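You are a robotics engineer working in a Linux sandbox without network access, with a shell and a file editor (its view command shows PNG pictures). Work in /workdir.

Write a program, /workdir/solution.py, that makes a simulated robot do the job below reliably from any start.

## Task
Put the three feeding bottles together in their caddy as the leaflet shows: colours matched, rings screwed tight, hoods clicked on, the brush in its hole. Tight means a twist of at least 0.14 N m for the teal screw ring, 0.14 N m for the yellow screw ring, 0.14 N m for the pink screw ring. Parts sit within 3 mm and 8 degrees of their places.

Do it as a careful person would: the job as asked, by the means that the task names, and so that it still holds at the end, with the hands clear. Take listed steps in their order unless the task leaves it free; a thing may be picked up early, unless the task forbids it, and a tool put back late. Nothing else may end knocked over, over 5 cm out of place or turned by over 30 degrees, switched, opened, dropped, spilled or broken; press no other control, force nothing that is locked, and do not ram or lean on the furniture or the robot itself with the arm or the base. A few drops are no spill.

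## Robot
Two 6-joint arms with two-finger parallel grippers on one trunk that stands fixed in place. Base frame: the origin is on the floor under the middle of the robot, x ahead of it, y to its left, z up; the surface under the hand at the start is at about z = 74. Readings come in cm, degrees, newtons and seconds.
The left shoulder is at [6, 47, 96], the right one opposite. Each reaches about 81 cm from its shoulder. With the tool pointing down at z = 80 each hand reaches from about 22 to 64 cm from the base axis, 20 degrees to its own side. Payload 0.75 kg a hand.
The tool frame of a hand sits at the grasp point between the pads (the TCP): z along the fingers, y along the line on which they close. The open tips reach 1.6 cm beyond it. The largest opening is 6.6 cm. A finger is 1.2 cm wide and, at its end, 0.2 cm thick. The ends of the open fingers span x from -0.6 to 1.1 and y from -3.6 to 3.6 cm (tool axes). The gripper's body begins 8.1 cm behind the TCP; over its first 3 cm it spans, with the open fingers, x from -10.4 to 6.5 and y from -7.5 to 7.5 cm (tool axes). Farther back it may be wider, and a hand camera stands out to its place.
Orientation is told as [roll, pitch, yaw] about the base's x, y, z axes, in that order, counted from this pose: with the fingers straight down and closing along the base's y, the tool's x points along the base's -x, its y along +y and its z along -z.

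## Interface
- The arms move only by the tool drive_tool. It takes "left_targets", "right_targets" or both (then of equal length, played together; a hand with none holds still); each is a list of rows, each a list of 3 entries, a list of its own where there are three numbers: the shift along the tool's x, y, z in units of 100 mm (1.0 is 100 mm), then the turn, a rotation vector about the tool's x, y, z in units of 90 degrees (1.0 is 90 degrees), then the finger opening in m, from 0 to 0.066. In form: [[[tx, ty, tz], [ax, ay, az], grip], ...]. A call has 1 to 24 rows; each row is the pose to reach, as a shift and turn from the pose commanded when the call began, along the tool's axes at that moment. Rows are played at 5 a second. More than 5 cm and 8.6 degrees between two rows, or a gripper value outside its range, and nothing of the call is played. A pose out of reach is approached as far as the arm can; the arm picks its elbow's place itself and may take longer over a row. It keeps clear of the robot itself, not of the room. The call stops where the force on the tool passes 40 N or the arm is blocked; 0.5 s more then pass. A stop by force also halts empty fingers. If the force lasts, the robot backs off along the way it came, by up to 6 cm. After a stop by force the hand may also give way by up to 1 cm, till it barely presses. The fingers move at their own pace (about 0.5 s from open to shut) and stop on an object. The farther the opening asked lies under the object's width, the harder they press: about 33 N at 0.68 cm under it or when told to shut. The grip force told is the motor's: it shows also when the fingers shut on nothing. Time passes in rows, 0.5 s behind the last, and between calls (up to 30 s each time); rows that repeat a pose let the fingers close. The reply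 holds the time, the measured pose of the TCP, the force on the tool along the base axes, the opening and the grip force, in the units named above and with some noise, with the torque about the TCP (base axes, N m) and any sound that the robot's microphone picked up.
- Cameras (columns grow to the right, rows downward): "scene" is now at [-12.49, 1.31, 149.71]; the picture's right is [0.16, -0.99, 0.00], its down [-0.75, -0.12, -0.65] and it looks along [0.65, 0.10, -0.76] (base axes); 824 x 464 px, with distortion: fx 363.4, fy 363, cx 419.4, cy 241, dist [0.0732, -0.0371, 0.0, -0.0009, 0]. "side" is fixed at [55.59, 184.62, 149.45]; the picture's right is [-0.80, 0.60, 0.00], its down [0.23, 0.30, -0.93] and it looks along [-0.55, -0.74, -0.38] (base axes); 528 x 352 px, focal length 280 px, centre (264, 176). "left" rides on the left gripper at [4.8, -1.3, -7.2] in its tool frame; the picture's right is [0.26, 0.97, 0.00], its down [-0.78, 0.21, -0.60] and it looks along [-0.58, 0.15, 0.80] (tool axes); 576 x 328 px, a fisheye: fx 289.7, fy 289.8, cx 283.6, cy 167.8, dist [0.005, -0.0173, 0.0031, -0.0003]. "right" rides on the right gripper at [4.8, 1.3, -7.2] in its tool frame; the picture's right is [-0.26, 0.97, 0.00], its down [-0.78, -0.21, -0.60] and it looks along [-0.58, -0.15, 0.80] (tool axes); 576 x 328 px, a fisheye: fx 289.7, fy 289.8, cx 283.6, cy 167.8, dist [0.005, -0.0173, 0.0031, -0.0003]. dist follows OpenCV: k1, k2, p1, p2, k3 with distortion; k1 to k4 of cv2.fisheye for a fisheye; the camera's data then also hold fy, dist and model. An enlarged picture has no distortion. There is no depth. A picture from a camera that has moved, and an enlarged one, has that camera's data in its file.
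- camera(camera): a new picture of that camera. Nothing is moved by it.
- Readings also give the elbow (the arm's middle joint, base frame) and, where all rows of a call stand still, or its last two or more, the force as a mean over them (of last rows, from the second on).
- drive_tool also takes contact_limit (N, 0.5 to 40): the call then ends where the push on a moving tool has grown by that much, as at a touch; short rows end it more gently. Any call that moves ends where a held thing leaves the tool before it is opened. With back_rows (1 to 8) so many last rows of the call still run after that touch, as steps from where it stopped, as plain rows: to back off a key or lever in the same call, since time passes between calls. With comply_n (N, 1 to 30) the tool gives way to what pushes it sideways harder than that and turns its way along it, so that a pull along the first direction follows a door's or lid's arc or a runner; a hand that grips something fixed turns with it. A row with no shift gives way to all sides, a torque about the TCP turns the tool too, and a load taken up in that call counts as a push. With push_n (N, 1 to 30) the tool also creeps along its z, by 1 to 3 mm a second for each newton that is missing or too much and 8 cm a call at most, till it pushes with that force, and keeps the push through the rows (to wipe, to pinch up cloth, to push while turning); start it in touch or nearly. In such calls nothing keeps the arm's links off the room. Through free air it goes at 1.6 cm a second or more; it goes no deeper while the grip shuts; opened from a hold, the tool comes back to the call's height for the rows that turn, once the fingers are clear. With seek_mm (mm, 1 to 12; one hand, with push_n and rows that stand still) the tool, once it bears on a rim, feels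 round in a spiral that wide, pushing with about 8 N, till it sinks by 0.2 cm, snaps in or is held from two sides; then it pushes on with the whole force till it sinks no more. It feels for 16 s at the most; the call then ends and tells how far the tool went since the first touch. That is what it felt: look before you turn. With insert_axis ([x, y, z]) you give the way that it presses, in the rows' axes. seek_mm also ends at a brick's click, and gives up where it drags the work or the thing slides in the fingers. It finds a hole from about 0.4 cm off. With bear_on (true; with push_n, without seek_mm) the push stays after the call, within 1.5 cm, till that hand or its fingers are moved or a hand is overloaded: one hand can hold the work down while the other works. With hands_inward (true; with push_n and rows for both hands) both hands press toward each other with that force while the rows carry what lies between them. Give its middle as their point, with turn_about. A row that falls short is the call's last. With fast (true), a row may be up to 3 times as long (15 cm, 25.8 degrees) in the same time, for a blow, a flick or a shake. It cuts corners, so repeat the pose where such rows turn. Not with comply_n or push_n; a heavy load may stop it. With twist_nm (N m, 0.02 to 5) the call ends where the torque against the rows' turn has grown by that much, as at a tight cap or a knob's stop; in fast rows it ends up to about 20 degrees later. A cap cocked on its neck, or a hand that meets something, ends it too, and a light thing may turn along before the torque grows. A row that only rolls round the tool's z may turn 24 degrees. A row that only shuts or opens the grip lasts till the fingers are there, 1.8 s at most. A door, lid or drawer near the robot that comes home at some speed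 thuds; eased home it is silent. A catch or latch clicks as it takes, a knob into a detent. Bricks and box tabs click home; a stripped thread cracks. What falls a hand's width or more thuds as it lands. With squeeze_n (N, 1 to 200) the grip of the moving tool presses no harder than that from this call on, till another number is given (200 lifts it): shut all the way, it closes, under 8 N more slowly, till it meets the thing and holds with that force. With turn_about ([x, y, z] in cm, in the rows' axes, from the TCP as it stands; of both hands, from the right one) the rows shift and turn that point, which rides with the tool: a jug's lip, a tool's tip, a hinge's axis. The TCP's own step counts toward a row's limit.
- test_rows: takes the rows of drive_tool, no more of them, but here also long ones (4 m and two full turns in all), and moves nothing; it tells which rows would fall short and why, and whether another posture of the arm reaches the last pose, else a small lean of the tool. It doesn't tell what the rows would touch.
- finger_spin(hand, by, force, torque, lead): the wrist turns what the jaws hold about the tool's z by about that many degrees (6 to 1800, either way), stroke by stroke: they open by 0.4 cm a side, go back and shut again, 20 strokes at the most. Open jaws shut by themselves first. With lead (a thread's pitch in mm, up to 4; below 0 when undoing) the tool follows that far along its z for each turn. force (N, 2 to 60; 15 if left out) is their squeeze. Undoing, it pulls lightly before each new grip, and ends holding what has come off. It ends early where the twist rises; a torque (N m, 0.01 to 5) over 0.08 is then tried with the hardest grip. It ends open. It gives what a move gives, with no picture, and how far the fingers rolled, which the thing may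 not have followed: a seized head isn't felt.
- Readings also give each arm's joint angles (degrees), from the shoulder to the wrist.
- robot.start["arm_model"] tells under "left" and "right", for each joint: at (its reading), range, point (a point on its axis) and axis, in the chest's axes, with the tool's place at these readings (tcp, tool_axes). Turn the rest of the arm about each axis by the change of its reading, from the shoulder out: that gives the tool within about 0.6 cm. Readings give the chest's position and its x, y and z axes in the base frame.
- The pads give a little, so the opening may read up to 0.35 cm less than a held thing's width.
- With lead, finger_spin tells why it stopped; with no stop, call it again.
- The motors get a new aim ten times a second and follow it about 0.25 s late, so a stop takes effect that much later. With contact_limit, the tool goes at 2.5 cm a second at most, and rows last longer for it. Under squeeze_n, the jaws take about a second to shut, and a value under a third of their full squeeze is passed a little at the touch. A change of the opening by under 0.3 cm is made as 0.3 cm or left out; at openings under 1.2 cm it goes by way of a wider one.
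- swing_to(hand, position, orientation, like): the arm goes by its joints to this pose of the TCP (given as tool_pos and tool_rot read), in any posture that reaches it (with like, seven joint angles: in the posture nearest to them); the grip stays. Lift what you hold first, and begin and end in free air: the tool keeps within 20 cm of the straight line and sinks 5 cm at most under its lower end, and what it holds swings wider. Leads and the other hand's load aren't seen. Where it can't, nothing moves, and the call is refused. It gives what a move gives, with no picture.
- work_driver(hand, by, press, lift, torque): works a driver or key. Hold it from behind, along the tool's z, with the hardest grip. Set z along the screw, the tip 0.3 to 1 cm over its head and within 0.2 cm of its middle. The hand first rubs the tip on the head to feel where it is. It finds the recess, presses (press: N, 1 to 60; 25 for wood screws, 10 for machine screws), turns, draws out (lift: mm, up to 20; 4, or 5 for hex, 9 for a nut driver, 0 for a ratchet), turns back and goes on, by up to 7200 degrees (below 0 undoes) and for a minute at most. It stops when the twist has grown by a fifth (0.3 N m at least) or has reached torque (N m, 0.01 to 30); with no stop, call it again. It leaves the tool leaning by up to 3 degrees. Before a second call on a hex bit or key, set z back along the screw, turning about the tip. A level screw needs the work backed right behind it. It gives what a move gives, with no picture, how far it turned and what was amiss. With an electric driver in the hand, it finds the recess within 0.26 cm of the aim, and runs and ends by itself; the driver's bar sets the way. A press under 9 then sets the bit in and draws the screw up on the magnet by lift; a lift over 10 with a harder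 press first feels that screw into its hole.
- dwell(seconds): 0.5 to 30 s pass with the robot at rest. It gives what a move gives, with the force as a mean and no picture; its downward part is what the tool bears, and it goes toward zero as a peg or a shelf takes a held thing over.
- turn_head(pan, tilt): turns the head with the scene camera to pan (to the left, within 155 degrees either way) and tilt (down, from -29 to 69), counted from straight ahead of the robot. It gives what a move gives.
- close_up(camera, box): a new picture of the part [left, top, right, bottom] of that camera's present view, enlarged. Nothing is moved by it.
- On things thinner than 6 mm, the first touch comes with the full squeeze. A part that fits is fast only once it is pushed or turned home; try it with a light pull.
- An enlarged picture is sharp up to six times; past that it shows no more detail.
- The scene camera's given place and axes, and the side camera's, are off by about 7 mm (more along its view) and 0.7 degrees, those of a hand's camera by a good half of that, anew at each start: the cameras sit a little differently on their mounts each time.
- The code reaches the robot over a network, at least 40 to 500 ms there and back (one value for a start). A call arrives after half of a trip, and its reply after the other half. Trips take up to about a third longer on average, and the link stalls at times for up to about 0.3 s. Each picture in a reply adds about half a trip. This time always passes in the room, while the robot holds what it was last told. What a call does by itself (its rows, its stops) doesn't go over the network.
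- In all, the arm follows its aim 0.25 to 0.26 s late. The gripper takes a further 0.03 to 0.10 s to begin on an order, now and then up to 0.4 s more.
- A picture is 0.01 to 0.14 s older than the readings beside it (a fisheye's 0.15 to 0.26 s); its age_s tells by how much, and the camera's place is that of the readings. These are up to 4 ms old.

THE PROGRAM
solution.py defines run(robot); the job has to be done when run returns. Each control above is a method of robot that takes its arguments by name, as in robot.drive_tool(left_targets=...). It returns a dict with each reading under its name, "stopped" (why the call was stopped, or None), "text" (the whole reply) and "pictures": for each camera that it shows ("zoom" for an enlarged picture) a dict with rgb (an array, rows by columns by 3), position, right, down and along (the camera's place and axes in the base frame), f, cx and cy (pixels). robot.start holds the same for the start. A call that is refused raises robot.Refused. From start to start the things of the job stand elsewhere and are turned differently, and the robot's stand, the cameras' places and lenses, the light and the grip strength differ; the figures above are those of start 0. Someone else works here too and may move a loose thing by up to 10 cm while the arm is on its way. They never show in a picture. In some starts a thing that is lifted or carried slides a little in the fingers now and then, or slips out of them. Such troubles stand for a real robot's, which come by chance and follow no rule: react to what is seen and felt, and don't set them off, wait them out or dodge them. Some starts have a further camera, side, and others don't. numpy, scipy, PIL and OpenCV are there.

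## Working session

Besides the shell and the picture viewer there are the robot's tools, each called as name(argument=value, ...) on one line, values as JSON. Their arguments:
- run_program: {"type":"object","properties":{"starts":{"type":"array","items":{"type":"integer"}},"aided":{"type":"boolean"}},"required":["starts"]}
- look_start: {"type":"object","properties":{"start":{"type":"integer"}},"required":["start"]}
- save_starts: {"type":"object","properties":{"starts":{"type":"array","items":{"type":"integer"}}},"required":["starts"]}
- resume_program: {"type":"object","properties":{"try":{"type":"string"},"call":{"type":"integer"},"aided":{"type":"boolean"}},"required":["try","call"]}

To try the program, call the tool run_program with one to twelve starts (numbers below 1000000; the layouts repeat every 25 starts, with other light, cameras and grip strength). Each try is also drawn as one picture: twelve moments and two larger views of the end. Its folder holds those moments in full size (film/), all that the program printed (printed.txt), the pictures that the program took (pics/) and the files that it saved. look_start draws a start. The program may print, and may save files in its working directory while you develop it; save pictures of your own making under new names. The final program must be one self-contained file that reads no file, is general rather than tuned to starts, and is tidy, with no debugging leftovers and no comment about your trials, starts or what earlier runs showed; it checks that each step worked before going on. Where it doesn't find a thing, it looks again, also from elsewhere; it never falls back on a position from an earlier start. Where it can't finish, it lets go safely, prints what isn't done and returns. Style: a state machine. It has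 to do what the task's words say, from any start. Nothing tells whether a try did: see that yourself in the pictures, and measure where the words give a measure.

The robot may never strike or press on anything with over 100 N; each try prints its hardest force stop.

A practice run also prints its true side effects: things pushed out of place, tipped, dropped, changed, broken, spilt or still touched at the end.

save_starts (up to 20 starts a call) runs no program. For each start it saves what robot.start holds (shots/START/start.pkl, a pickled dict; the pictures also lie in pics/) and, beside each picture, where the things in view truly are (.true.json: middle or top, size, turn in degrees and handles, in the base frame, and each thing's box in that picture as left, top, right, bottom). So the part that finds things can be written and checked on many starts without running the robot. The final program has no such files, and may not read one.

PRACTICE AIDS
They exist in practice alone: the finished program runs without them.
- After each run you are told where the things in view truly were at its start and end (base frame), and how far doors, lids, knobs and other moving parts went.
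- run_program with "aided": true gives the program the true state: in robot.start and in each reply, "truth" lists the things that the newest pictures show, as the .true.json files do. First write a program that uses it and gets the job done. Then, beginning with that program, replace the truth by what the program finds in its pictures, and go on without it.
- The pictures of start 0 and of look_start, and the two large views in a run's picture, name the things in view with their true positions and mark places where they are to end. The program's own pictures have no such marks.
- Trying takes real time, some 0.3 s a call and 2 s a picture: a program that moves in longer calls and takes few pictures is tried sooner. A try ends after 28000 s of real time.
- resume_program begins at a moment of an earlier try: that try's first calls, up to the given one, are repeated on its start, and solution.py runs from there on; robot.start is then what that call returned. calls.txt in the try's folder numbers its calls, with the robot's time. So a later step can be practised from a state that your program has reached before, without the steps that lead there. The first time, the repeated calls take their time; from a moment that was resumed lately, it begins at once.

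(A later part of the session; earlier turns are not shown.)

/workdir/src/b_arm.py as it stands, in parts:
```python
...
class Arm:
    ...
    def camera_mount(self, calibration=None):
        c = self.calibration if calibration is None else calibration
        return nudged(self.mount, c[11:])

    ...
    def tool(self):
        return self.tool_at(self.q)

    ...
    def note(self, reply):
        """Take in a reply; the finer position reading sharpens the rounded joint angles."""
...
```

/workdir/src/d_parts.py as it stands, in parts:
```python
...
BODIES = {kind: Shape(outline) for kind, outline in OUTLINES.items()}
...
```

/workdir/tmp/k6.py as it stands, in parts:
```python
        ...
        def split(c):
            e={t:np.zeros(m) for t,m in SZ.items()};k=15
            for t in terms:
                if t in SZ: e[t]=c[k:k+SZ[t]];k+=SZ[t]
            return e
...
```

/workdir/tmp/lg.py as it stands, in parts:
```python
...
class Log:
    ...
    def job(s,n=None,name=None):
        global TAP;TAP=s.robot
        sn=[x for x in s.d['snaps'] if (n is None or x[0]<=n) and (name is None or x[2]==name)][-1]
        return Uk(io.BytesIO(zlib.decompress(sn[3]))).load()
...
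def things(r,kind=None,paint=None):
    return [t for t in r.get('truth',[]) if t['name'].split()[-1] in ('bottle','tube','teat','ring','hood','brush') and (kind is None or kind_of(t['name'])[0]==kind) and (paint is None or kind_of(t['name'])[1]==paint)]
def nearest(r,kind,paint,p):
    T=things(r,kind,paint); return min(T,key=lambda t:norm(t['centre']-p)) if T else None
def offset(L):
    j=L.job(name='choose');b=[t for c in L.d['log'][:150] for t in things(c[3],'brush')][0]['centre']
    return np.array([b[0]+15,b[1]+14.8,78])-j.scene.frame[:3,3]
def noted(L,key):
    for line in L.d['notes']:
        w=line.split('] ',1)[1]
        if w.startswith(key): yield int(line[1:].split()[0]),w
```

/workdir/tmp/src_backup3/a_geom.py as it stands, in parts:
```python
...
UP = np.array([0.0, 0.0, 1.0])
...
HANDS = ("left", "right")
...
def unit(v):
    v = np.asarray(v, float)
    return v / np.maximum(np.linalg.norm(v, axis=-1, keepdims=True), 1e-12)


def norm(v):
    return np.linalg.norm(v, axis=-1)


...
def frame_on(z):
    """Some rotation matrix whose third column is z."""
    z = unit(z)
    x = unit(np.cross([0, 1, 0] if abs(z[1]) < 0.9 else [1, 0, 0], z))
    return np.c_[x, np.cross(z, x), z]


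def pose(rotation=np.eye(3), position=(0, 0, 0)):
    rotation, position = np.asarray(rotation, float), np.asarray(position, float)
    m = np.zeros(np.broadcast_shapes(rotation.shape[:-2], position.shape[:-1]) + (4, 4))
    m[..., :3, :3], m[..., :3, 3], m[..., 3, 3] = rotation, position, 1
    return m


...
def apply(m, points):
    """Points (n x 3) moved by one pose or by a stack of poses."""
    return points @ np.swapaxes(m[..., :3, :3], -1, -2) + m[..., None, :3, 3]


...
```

View /workdir/tmp/a.png

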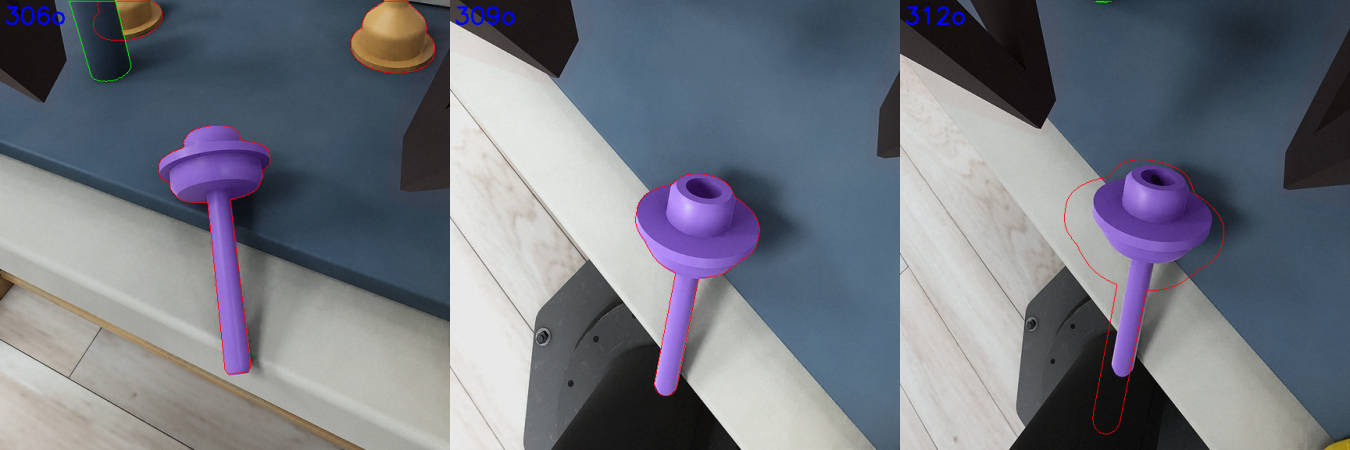

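```bash
cd /workdir/tmp && export OMP_NUM_THREADS=1 OPENBLAS_NUM_THREADS=1; (python3 t33.py 20 ring 29 30 31 32 33 34 35 36 37 38 39 40; python3 t33.py 18 ring 0 1 2 3; python3 t33.py 20 hood 32 37 38;python3 t33.py 18 hood 0 1 2 3) 2>&1 | grep -v "hN" | cut -c1-330; python3 - <<'E'
from lg import *
for run,st in ((20,32),(20,37),(20,38),(18,0),(18,1),(18,3)):
    L=Log(run,st)
    S=[s for s in L.d['snaps'] if s[2]=='insert' and L.job(s[0],'insert').part.kind=='ring']
    for s in S:
        j=L.job(s[0],'insert');off=offset(L);seat=j.place[:3,3]+off
        for n in range(s[0],s[0]-8,-1):
            r=L.calls[n][3];b=nearest(r,'bottle',None,seat);t=nearest(r,'teat',None,seat);v=nearest(r,'vent',None,seat)
            if b and t and v: print(run,st,s[0],'teat',(np.array(t['centre'])-b['centre']).round(2),t['tilt'],'vent',(np.array(v['centre'])-b['centre']).round(2),v['tilt'],'bottle',(np.array(b['centre'])-seat).round(2),b['tilt']);break
E
```

```text
32:675 l25 w5.16 h0 t0 g4.99 H0.1/0/.82 H0.0/0/.86 [-0.09 -0.05 t0] 0.1 0.1 P0.14/0.4/0.87
32:783 r35 w5.16 h1 t0 g5.02 H0.1/1/.90 H0.0/0/.90 [0.00 0.00 t0] 0.1 0.1 P0.06/0.3/0.85
32:917 r25 w5.16 h2 t0 g5.06 H0.0/1/.80 H0.0/0/.78 [-0.10 -0.17 t0] 0.5 H0.0/0/.79 [-0.15 -0.26 t0] 0.5 H0.0/0/.80 [0.12 -0.19 t0] 0.8 H0.0/0/.80 [-0.32 -0.16 t0] 0.8 H0.0/0/.80 [-0.09 0.05 t0] 0.4 H0.0/0/.79 [-0.01 -0.22 t0] 0.8 H0.0/0/.80 [0.26 -0.15 t0] 0.8 H0.0/1/.82 [-0.36 -0.02 t0] 0.8 H0.0/0/.79 !does not go
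32:1002 r25 w5.16 h2 t0 g5.06 H0.1/1/.81 H0.0/0/.80 [-0.01 -0.22 t0] 0.4 0.1 P0.16/0.4/0.87
37:572 r55 w5.16 h0 t0 g4.99 H0.1/0/.84 H0.0/0/.84 [-0.16 -0.16 t0] 0.1 -0.0 P0.11/0.2/0.86
37:713 r35 w5.16 h1 t0 g5.07 H0.0/1/.78 H0.0/0/.90 [-0.08 0.06 t0] 0.0 0.0 P0.07/0.1/0.84
37:860 r25 w5.16 h2 t0 g5.07 H0.3/0/.84 H0.0/0/.83 [-0.10 -0.17 t0] 0.1 0.0 P0.17/0.3/0.87
38:783 r45 w5.16 h0 t0 g5.05 H0.2/1/.72 H0.0/0/.72 [-0.12 -0.08 t1] 0.7 H0.0/0/.71 [-0.20 0.04 t1] 0.7 H0.0/0/.68 [-0.10 0.02 t0] 0.1 0.1 P0.07/0.1/0.84
38:990 r25 w5.16 h1 t0 g5.0 H0.1/1/.87 H0.0/0/.85 [0.00 0.00 t0] 0.0 -0.0 P0.04/0.4/0.86
38:1123 r25 w5.16 h2 t0 g5.07 H0.3/3/.42 H0.2/3/.82 [-0.02 -0.10 t0] 0.1 0.0 P0.01/0.3/0.82
0:521 r45 w5.16 h0 t0 g5.03 H0.2/2/.50 H0.2/1/.59 [-0.14 0.03 t1] 0.1 -0.1 P0.01/0.2/0.65
0:647 r25 w5.16 h1 t0 g5.0 H0.2/5/.41 !room for the H0.0/0/.45 H0.3/5/.76 H0.0/0/.82 -0.0
0:684 r25 w5.16 h1 t0 g5.0 H0.1/1/.80 H0.0/0/.68 [0.07 -0.07 t1] 0.1 0.0 P0.05/0.8/0.63
0:819 r25 w5.16 h2 t0 g5.07 H0.3/2/.54 H0.3/2/.69 H0.0/0/.69 [0.02 -0.14 t1] 0.2 0.3 P0.15/0.4/0.73
1:582 l25 w5.16 h0 t0 g5.04 H0.0/1/.94 H0.1/1/.83 [-0.14 0.04 t0] 0.1 -0.1 P0.03/0.6/0.58
1:714 l35 w5.16 h1 t0 g5.04 H0.1/2/.68 H0.1/0/.61 [-0.09 -0.04 t1] 0.1 -0.2 P0.12/2.6/0.54
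1:882 r35 w5.16 h2 t18 g5.0 H0.1/1/.94 H0.0/0/.62 [-0.07 -0.31 t1] 0.7 [0.16 -0.33 t1] 0.7 [-0.27 -0.07 t3] 0.2 0.0 P0.22/0.6/0.70
3:734 r55 w5.16 h1 t0 g5.03 H0.0/1/.73 H0.0/0/.66 [-0.15 -0.16 t6] -0.1 0.2 P0.08/1.5/0.60
3:930 r35 w5.16 h2 t0 g5.07 H0.1/2/.86 H0.0/1/.85 [0.28 -0.30 t1] 0.6 [0.25 -0.16 t3] 0.6 [-0.24 -0.20 t3] 0.8 [0.05 0.08 t3] 0.1 0.0 P0.13/1.2/0.61
32:1119 r55 w5.1 h0 t0 g4.99 H0.1/2/.61 H0.0/0/.75 [-0.08 -0.05 t1] 0.5 H0.0/1/.72 [-0.28 -0.30 t0] 0.1 P0.04/1.5/0.51
32:1165 r35 w5.1 h1 t0 g4.93 H0.1/1/.74 H0.0/1/.63 [0.02 -0.14 t1] 0.7 H0.0/0/.67 [-0.06 -0.08 t0] 0.5 H0.0/0/.66 [-0.06 -0.08 t0] 0.1 P0.07/1.5/0.52
32:1213 r25 w5.1 h2 t0 g4.99 H0.1/0/.76 H0.0/1/.63 [0.05 0.09 t1] 0.5 H0.0/1/.62 [0.02 -0.36 t1] 0.5 H0.0/2/.62 [0.19 0.12 t1] 0.1 P0.08/1.5/0.50
37:996 r55 w5.1 h0 t0 g4.99 H0.2/2/.69 H0.1/0/.79 [-0.14 0.03 t0] 0.0 P0.07/1.1/0.56
37:1034 r35 w5.1 h1 t0 g4.94 H0.1/1/.78 H0.0/0/.74 [-0.14 -0.02 t1] 0.0 P0.05/2.2/0.46
37:1070 r25 w5.1 h2 t0 g4.99 H0.1/1/.74 H0.1/1/.67 [0.17 -0.10 t0] 0.4 H0.0/1/.66 [0.04 -0.14 t0] 0.0 P0.12/2.0/0.48
38:1221 r45 w5.1 h0 t19 g4.96 H0.2/1/.76 H0.0/1/.72 [-0.18 0.08 t1] 0.1 P0.02/1.8/0.52
38:1259 r25 w5.1 h1 t12 g5.03 H0.1/1/.78 H0.0/0/.69 [-0.13 -0.05 t1] 0.0 P0.12/1.2/0.51
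38:1296 r25 w5.1 h2 t0 g5.01 H0.2/1/.73 H0.0/1/.68 [0.12 0.08 t1] 0.3 P0.08/1.5/0.52
0:957 r25 w5.1 h1 t0 g5.0 H0.3/1/.59 H0.4/1/.49 H0.0/1/.48 [0.06 0.22 t1] 0.7 [0.35 0.09 t3] 0.6 [-0.22 0.06 t4] 0.8 [-0.09 0.35 t5] 0.3 [0.08 -0.21 t6] 0.6 [0.63 0.11 t5] 0.5 [-0.28 -0.02 t7] 0.9 [0.30 -0.27 t7] 0.4 [-0.10 0.49 t7] 0.9 [0.48 0.38 t7] 0.7 [-0.06 -0.22 t7] 0.8 !does not go H0.0/3/.38 H0.1/2/.70 [-7.82 12.70 t1] 0
0:1055 l25 w5.1 h1 t0 g4.96 H0.3/1/.64 H0.1/1/.65 [-0.35 0.09 t3] 0.2 P0.12/0.1/0.45
0:1104 r25 w5.1 h2 t0 g4.96 H0.1/0/.96 H0.0/0/.57 [-0.02 0.14 t1] 0.5 [0.20 0.10 t1] 0.6 [-0.28 -0.04 t3] 0.2 P0.12/1.1/0.49
1:1078 l25 w5.1 h0 t0 g4.94 H0.1/1/.88 H0.1/1/.54 [-0.14 0.27 t1] 0.1 P0.13/1.4/0.50
1:1123 r55 w5.1 h1 t0 g4.91 H0.2/4/.77 H0.2/1/.82 [-0.17 0.11 t1] 0.8 [0.28 0.06 t1] 0.1 P0.04/1.1/0.41
1:1174 r35 w5.1 h2 t0 g4.96 H0.1/1/.76 H0.0/0/.52 [-0.19 -0.12 t1] 0.1 P0.06/1.2/0.49
20 32 700 teat [-0.1  0.   7.7] 0 vent [-0.1  0.   2.9] 0 bottle [ 0.12 -0.05 -4.77] 0
20 32 809 teat [0.  0.  7.7] 0 vent [0.1 0.  2.9] 0 bottle [ 0.05 -0.04 -4.77] 0
20 32 944 teat [ 0.  -0.1  7.7] 0 vent [ 0.  -0.1  2.9] 0 bottle [ 0.09  0.13 -4.77] 0
20 32 1026 teat [0.  0.  7.7] 0 vent [0.  0.  2.9] 0 bottle [ 0.05  0.16 -4.77] 0
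20 37 596 teat [-0.1  0.1  7.7] 0 vent [-0.1  0.   2.9] 0 bottle [ 0.16  0.02 -4.77] 0
20 37 740 teat [-0.1  0.1  7.7] 0 vent [-0.1  0.   2.9] 0 bottle [ 0.11 -0.05 -4.77] 0
20 37 886 teat [-0.1  0.   7.7] 0 vent [-0.1  0.   2.9] 0 bottle [-0.    0.12 -4.77] 0
20 38 807 teat [0.  0.1 7.7] 0 vent [0.  0.1 2.9] 0 bottle [ 0.22 -0.   -4.83] 0
20 38 1017 teat [-0.1  0.1  7.7] 0 vent [-0.1  0.1  2.9] 0 bottle [ 0.05 -0.04 -4.83] 0
20 38 1147 teat [0.  0.  7.7] 0 vent [0.  0.  2.9] 0 bottle [ 0.05 -0.02 -4.83] 0
```

```bash
cd /workdir/tmp && export OMP_NUM_THREADS=1 OPENBLAS_NUM_THREADS=1; cat > t36.py <<'E'
from lg import *
# true misalignment at the end of line-up (free air), world axes, regression on world x and view direction
rows=[]
for run,sts in [(int(a.split(':')[0]),a.split(':')[1].split(',')) for a in sys.argv[1:]]:
  for st in sts:
    L=Log(run,st);off=offset(L);N=L.d['notes']
    for i,line in enumerate(N):
        n=int(line[1:].split()[0]);w=line.split('] ',1)[1]
        if w.startswith('line up') and 'peck' in N[i+1]:
            j=L.job(n-1);p=j.part
            if p.kind in('bottle','brush') or (p.kind=='teat' and j.hold.width<2): continue
            r=L.calls[n][3];seat=j.place[:3,3]+off;a=j.arm;a.note(r)
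            t=nearest(r,p.kind,p.paint,seat+4*UP);b=nearest(r,'bottle',None,seat)
            if not t or not b or b['tilt']>0: continue
            held=j.held
            for k in range(i,0,-1):
                if 'in hand' in N[k]: 
                    v=re.findall(r'\[([-\d\. ]+)\]',N[k].split('] ',1)[1]);held=pose(frame_on(np.array(v[1].split(),float)),np.array(v[0].split(),float));break
            bel=apply(a.tool@held,BODIES[p.kind].centre[None])[0]-j.place[:3,3]
            e=np.array(t['centre'])-b['centre']-bel
            ah=unit((j.place[:3,3]-(a.tool@a.camera_mount())[:3,3])*[1,1,0]);tz=a.tool[:3,2]
            if norm(e[:2])<.8: rows.append((p.kind,a.name,j.hold.slant,j.hold.roll,e[:2],ah[:2],tz[:2],int(st),j.hole))
pickle.dump(rows,open('t36.pkl','wb'))
for kind in('vent','teat','ring','hood'):
  for h in HANDS:
    R=[r for r in rows if r[0]==kind and r[1]==h]
    if R:
        E=np.array([r[4] for r in R]);A=np.array([r[5] for r in R]);al=(E*A).sum(1);ac=E[:,1]*A[:,0]-E[:,0]*A[:,1]
        print(kind,h,len(R),'xy',E.mean(0).round(2),E.std(0).round(2),'along %.2f %.2f across %.2f %.2f'%(al.mean(),al.std(),ac.mean(),ac.std()),'dir',A.mean(0).round(2))
E
python3 t36.py 20:29,30,31,32,33,34,35,36,37,38,39,40 18:0,1,2,3; python3 - <<'E'
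from lg import *
D=[]
for st in range(29,41):
    L=Log(20,st);b=np.array([t for c in L.d['log'][:150] for t in things(c[3],'brush')][0]['centre'])
    n=[s[0] for s in L.d['snaps'] if s[2]=='review'][0]
    for k in range(n,n+8):
        T=things(L.calls[k][3],'bottle')
        if len(T)==3: D.append(np.mean([t['centre'] for t in T],0)-b);break
print(np.array(D).round(2)[:,:2].T, np.mean(D,0))
E
```

```text
vent left 30 xy [-0.17  0.07] [0.11 0.08] along -0.18 0.10 across -0.00 0.09 dir [ 0.74 -0.42]
vent right 5 xy [-0.19 -0.01] [0.15 0.12] along -0.20 0.12 across -0.06 0.12 dir [0.57 0.19]
teat left 10 xy [0.01 0.02] [0.09 0.07] along -0.02 0.10 across 0.02 0.06 dir [ 0.73 -0.51]
teat right 7 xy [-0.03 -0.07] [0.11 0.03] along -0.06 0.09 across -0.06 0.05 dir [0.88 0.45]
ring left 1 xy [-0.07  0.07] [0. 0.] along -0.10 0.00 across 0.02 0.00 dir [ 0.87 -0.5 ]
ring right 18 xy [-0.04 -0.11] [0.08 0.08] along -0.10 0.06 across -0.09 0.08 dir [0.88 0.45]
hood right 15 xy [-0.03 -0.04] [0.09 0.09] along -0.05 0.11 across -0.01 0.07 dir [0.8  0.56]
[[15.1  15.07 15.07 15.17 15.13 10.1   6.27 15.1  15.13 15.13 15.13 15.2 ]
 [14.73 14.8  14.8  14.77 14.83 48.5  45.67 14.87 14.83 14.8  14.77 14.8 ]] [13.97 20.18 -0.15]
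```

```bash
cd /workdir/tmp && export OMP_NUM_THREADS=1 OPENBLAS_NUM_THREADS=1; cat > t21.py <<'E'
from lg import *
# strokes per ring: force, count, end torque, steps, stop, height lag
for st in sys.argv[2:]:
    L=Log(sys.argv[1],st);out=''
    for line in L.d['notes']:
        w=line.split('] ',1)[1];ww=w.split()
        if ww[0]=='screw': out=f'{st}:{line[1:].split()[0]} {ww[1][0]}{ww[2]}/{ww[4]}';f0=None
        if ww[0]=='stroke':
            offz=float(re.findall(r'off \[([-\d\. ]+)\]',w)[0].split()[2])
            if ww[1]!=f0: out+=f' |{ww[1]}N';f0=ww[1]
            out+=f' {float(ww[3]):.0f}:{ww[5][1:] if ww[5][0]=="0" else ww[5]}'+('S'+ww[9] if 'grew' in w else '')+(f'z{offz:.1f}' if abs(offz)>.35 else '')
        if ww[0]=='screwed': print(out,w[8:]);out=''
    if out: print(out)
E
python3 t21.py 20 32 37 38; grep -h "stroke" ../runs/020_start37/notes.txt | sed -n 5,9p | cut -c1-200; python3 - <<'E'
from lg import *
L=Log(20,37)
n=[n for n,w in noted(L,'stroke')][6]
print(L.calls[n][2]);print(L.calls[n][3]['text'])
E
```

```text
32:707 l20/17 |11N 0:.08 120:.07z0.5 240:.05 360:.03 |21N 480:.05 600:.25z-0.4 720:.02S5 758:.0S3 2 True
32:816 l30/11 |11N 0:.09 75:.07 150:.11 225:.04 300:.07z0.4 375:.04 450:.02 |21N 525:.06 600:.06 675:.0S5 712:.02S4 2 True
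32:1035 r30/17 |11N 0:-0.03z0.4 120:.07 240:.08 360:.07 |21N 480:.04 600:.25 720:.04S3 742:.02S7 2 True
37:604 l20/17 |11N 0:.12 120:.09 240:.08 360:.06 |21N 480:.07 600:.28z-0.5 720:.2 840:.22z-0.4 |26N 960:.02S1 975:.25z-1.6 1095:.22z-0.7 1215:.01S7 1268:.02S4 2 True
37:747 l30/11 |11N 0:.05 75:.09 150:.08 225:.07 300:.06 375:.08 450:.14 |21N 525:.07 600:.02 675:.27 750:.37 825:-0.01S3 848:-0.05S3z0.4 2 True
37:894 r30/17 |11N 0:.07z0.4 120:.12z0.5 240:.03 360:.13z-0.8 |21N 480:.12 600:.24z-0.8 720:.25z-0.4 840:.23z-0.6 |26N 960:.06S3 982:.1S3 2 True
38:826 l40/8 |11N 0:.09 52:.06 105:.08 158:.05 210:.1z-0.4 262:.05 315:.08z0.9 368:.07 420:.06z0.8 472:.05z0.5 525:.08 |21N 578:.1z-0.4 630:.08 682:.34 735:.3z-0.8 788:.32z-0.6 840:.02S3 862:-0.05S2 2 True
38:1025 r30/12 |11N 0:.05z-0.5 82:.03 165:.02 248:.09 330:.1 412:.08z-0.4 495:.06 |21N 578:.1z-0.8 660:-0.03S7 712:.07S3 2 True
38:1156 r20/17 |11N 0:.08 120:.09 240:.08 360:.03 |21N 480:.04 600:-0.03S16z-0.4 720:-0.04S2z0.4 2 True
[647 1229s] stroke 21 turned 480.0 T 0.07 from 0.03 steps 16 None F [-7.7, 5.5, 21.0] off [-0.08  0.1  -0.28] 
[654 1244s] stroke 21 turned 600.0 T 0.28 from 0.05 steps 16 None F [-7.1, 3.4, 19.9] off [-0.1   0.17 -0.47] 
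[661 1262s] stroke 21 turned 720.0 T 0.2 from 0.04 steps 16 None F [-7.8, 4.5, 21.2] off [ 0.    0.21 -0.16] 
[668 1279s] stroke 21 turned 840.0 T 0.22 from 0.01 steps 16 None F [-3.5, 0.7, 21.8] off [ 0.03  0.24 -0.41] 
[677 1293s] stroke 26 turned 960.0 T 0.02 from 0.05 steps 1 stopped in row 3 (left hand): the torque grew by the amount asked; the commanded pose is now the measured one F [7.0, -7.2, 0.5] off [-0.29 
{'left_targets': 16, 'twist_nm': 0.17}
time: 1261.6
left_tool_pos: [53.54, 10.32, 87.48]
left_tool_rot: [0.9, -20.9, -97.5]
left_contact_force: [-7.8, 4.5, 21.2]
left_torque: [0.18, -0.27, 0.2]
left_finger_gap: 4.99
left_grasp_force: 29.4
left_joint angles: [31.6, 50.3, 0.0, 48.3, 19.5, 72.8, -70.3]
left_elbow: [28.91, 32.88, 110.6]
right_tool_pos: [28.36, -47.15, 112.01]
right_tool_rot: [-0.3, -0.7, 1.4]
right_contact_force: [0.0, -0.7, 0.1]
right_torque: [0.01, 0.01, -0.01]
right_finger_gap: 6.58
right_grasp_force: 0.0
right_joint angles: [-0.1, -24.9, 0.0, 102.9, -0.3, 101.4, -1.6]
right_elbow: [-1.22, -47.0, 125.71]
left joints allow a turn about the tool's z of: [100.0, -240.0]
chest position: [-0.05, -0.01, 96.01]
chest axes: [[1.0, 0.0, 0.0004], [0.0, 1.0, 0.0001], [-0.0004, -0.0001, 1.0]]
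```

```bash
cd /workdir/tmp && export OMP_NUM_THREADS=1 OPENBLAS_NUM_THREADS=1; cat > t37.py <<'E'
from lg import *
# in-place checks by state and kind, split by truth
import collections
R=collections.defaultdict(list)
for st in sys.argv[2:]:
    L=Log(sys.argv[1],st);off=offset(L);state=''
    for line in L.d['notes']:
        n=int(line[1:].split()[0]);w=line.split('] ',1)[1];ww=w.split()
        if ww[0]=='STATE': state=ww[1]
        if w.startswith('in place'):
            v=np.array(w.split('across ')[1].split()[0:9:2],float);R[state,ww[3]].append((*v,int(st),n))
for k in sorted(R):
    v=np.array(R[k]);good=(v[:,0]<.35)&(v[:,1]<6)&(v[:,2]>.3)&(v[:,3]>.6)&(v[:,4]>.2)
    g=v[good];print(k,len(v),'across',np.percentile(g[:,0],[50,90,100]).round(2),'tilt',np.percentile(g[:,1],[50,100]),'share',np.percentile(g[:,2],[50,0]).round(2),'cover',g[:,3].min(),'sight',g[:,4].min())
    if k!=('release','teat'):
        for r in v[~good]: print('     ',r)
E
python3 t37.py 20 29 30 31 32 33 34 35 36 37 38 39 40
```

```text
('release', 'bottle') 36 across [0.2  0.26 0.27] tilt [0.85 4.9 ] share [0.57 0.32] cover 0.89 sight 0.55
('release', 'brush') 3 across [0.15 0.25 0.27] tilt [0.8 2.8] share [0.76 0.69] cover 0.87 sight 0.8
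('release', 'hood') 9 across [0.07 0.12 0.12] tilt [1.5 2.2] share [0.51 0.46] cover 0.86 sight 0.99
('release', 'ring') 9 across [0.07 0.16 0.17] tilt [0.3 0.4] share [0.86 0.82] cover 0.93 sight 0.78
('release', 'teat') 46 across [0.08 0.11 0.18] tilt [0.55 1.1 ] share [0.83 0.76] cover 0.95 sight 1.0
('release', 'vent') 35 across [0.13 0.2  0.23] tilt [0.3 2.8] share [0.75 0.55] cover 0.69 sight 0.8
('review', 'bottle') 48 across [0.17 0.26 0.32] tilt [2.  3.4] share [0.36 0.31] cover 0.78 sight 1.03
      [  0.19   2.     0.3    0.92   1.12  29.   272.  ]
      [  0.2    2.2    0.29   0.95   1.13  29.   315.  ]
      [  0.19   2.     0.27   0.95   1.11  29.   348.  ]
      [  0.17   1.6    0.25   0.96   1.16  31.   303.  ]
      [  0.17   1.6    0.27   0.97   1.15  32.   291.  ]
      [  0.14   0.7    0.27   0.94   1.12  32.   332.  ]
      [  0.23   1.7    0.29   0.88   1.09  33.   303.  ]
      [  0.3    1.6    0.27   0.94   1.16  34.   336.  ]
      [  0.34   1.7    0.28   0.97   1.16  35.   328.  ]
      [  0.26   2.5    0.3    0.96   1.12  36.   300.  ]
      [  0.22   1.9    0.26   0.95   1.13  37.   272.  ]
      [  0.21   2.2    0.28   0.9    1.13  38.   335.  ]
      [  0.39   2.4    0.31   0.94   1.17  40.   273.  ]
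('review', 'brush') 3 across [0.08 0.13 0.14] tilt [1.2 2. ] share [0.59 0.45] cover 0.86 sight 1.48
('review', 'hood') 18 across [0.13 0.16 0.2 ] tilt [1.45 2.9 ] share [0.36 0.31] cover 0.81 sight 1.39
      [   0.18    2.6     0.3     0.86    2.     37.   1162.  ]
      [   0.35    1.5     0.51    0.89    1.     38.   1382.  ]
('review', 'ring') 9 across [0.1  0.13 0.14] tilt [1.1 4.3] share [0.48 0.4 ] cover 0.91 sight 1.13
('review', 'teat') 39 across [0.13 0.19 0.24] tilt [0.8 1.5] share [0.45 0.38] cover 0.87 sight 1.4
('review', 'vent') 123 across [0.14 0.18 0.24] tilt [0.7 2. ] share [0.4  0.32] cover 0.88 sight 0.94
      [  0.22   0.6    0.29   0.91   1.74  29.   447.  ]
      [  0.07   0.9    0.26   0.92   1.71  37.   370.  ]
      [  0.08   1.1    0.26   0.91   1.73  37.   493.  ]
('screw', 'ring') 9 across [0.09 0.17 0.24] tilt [0.4 0.7] share [0.79 0.71] cover 0.93 sight 0.74
```

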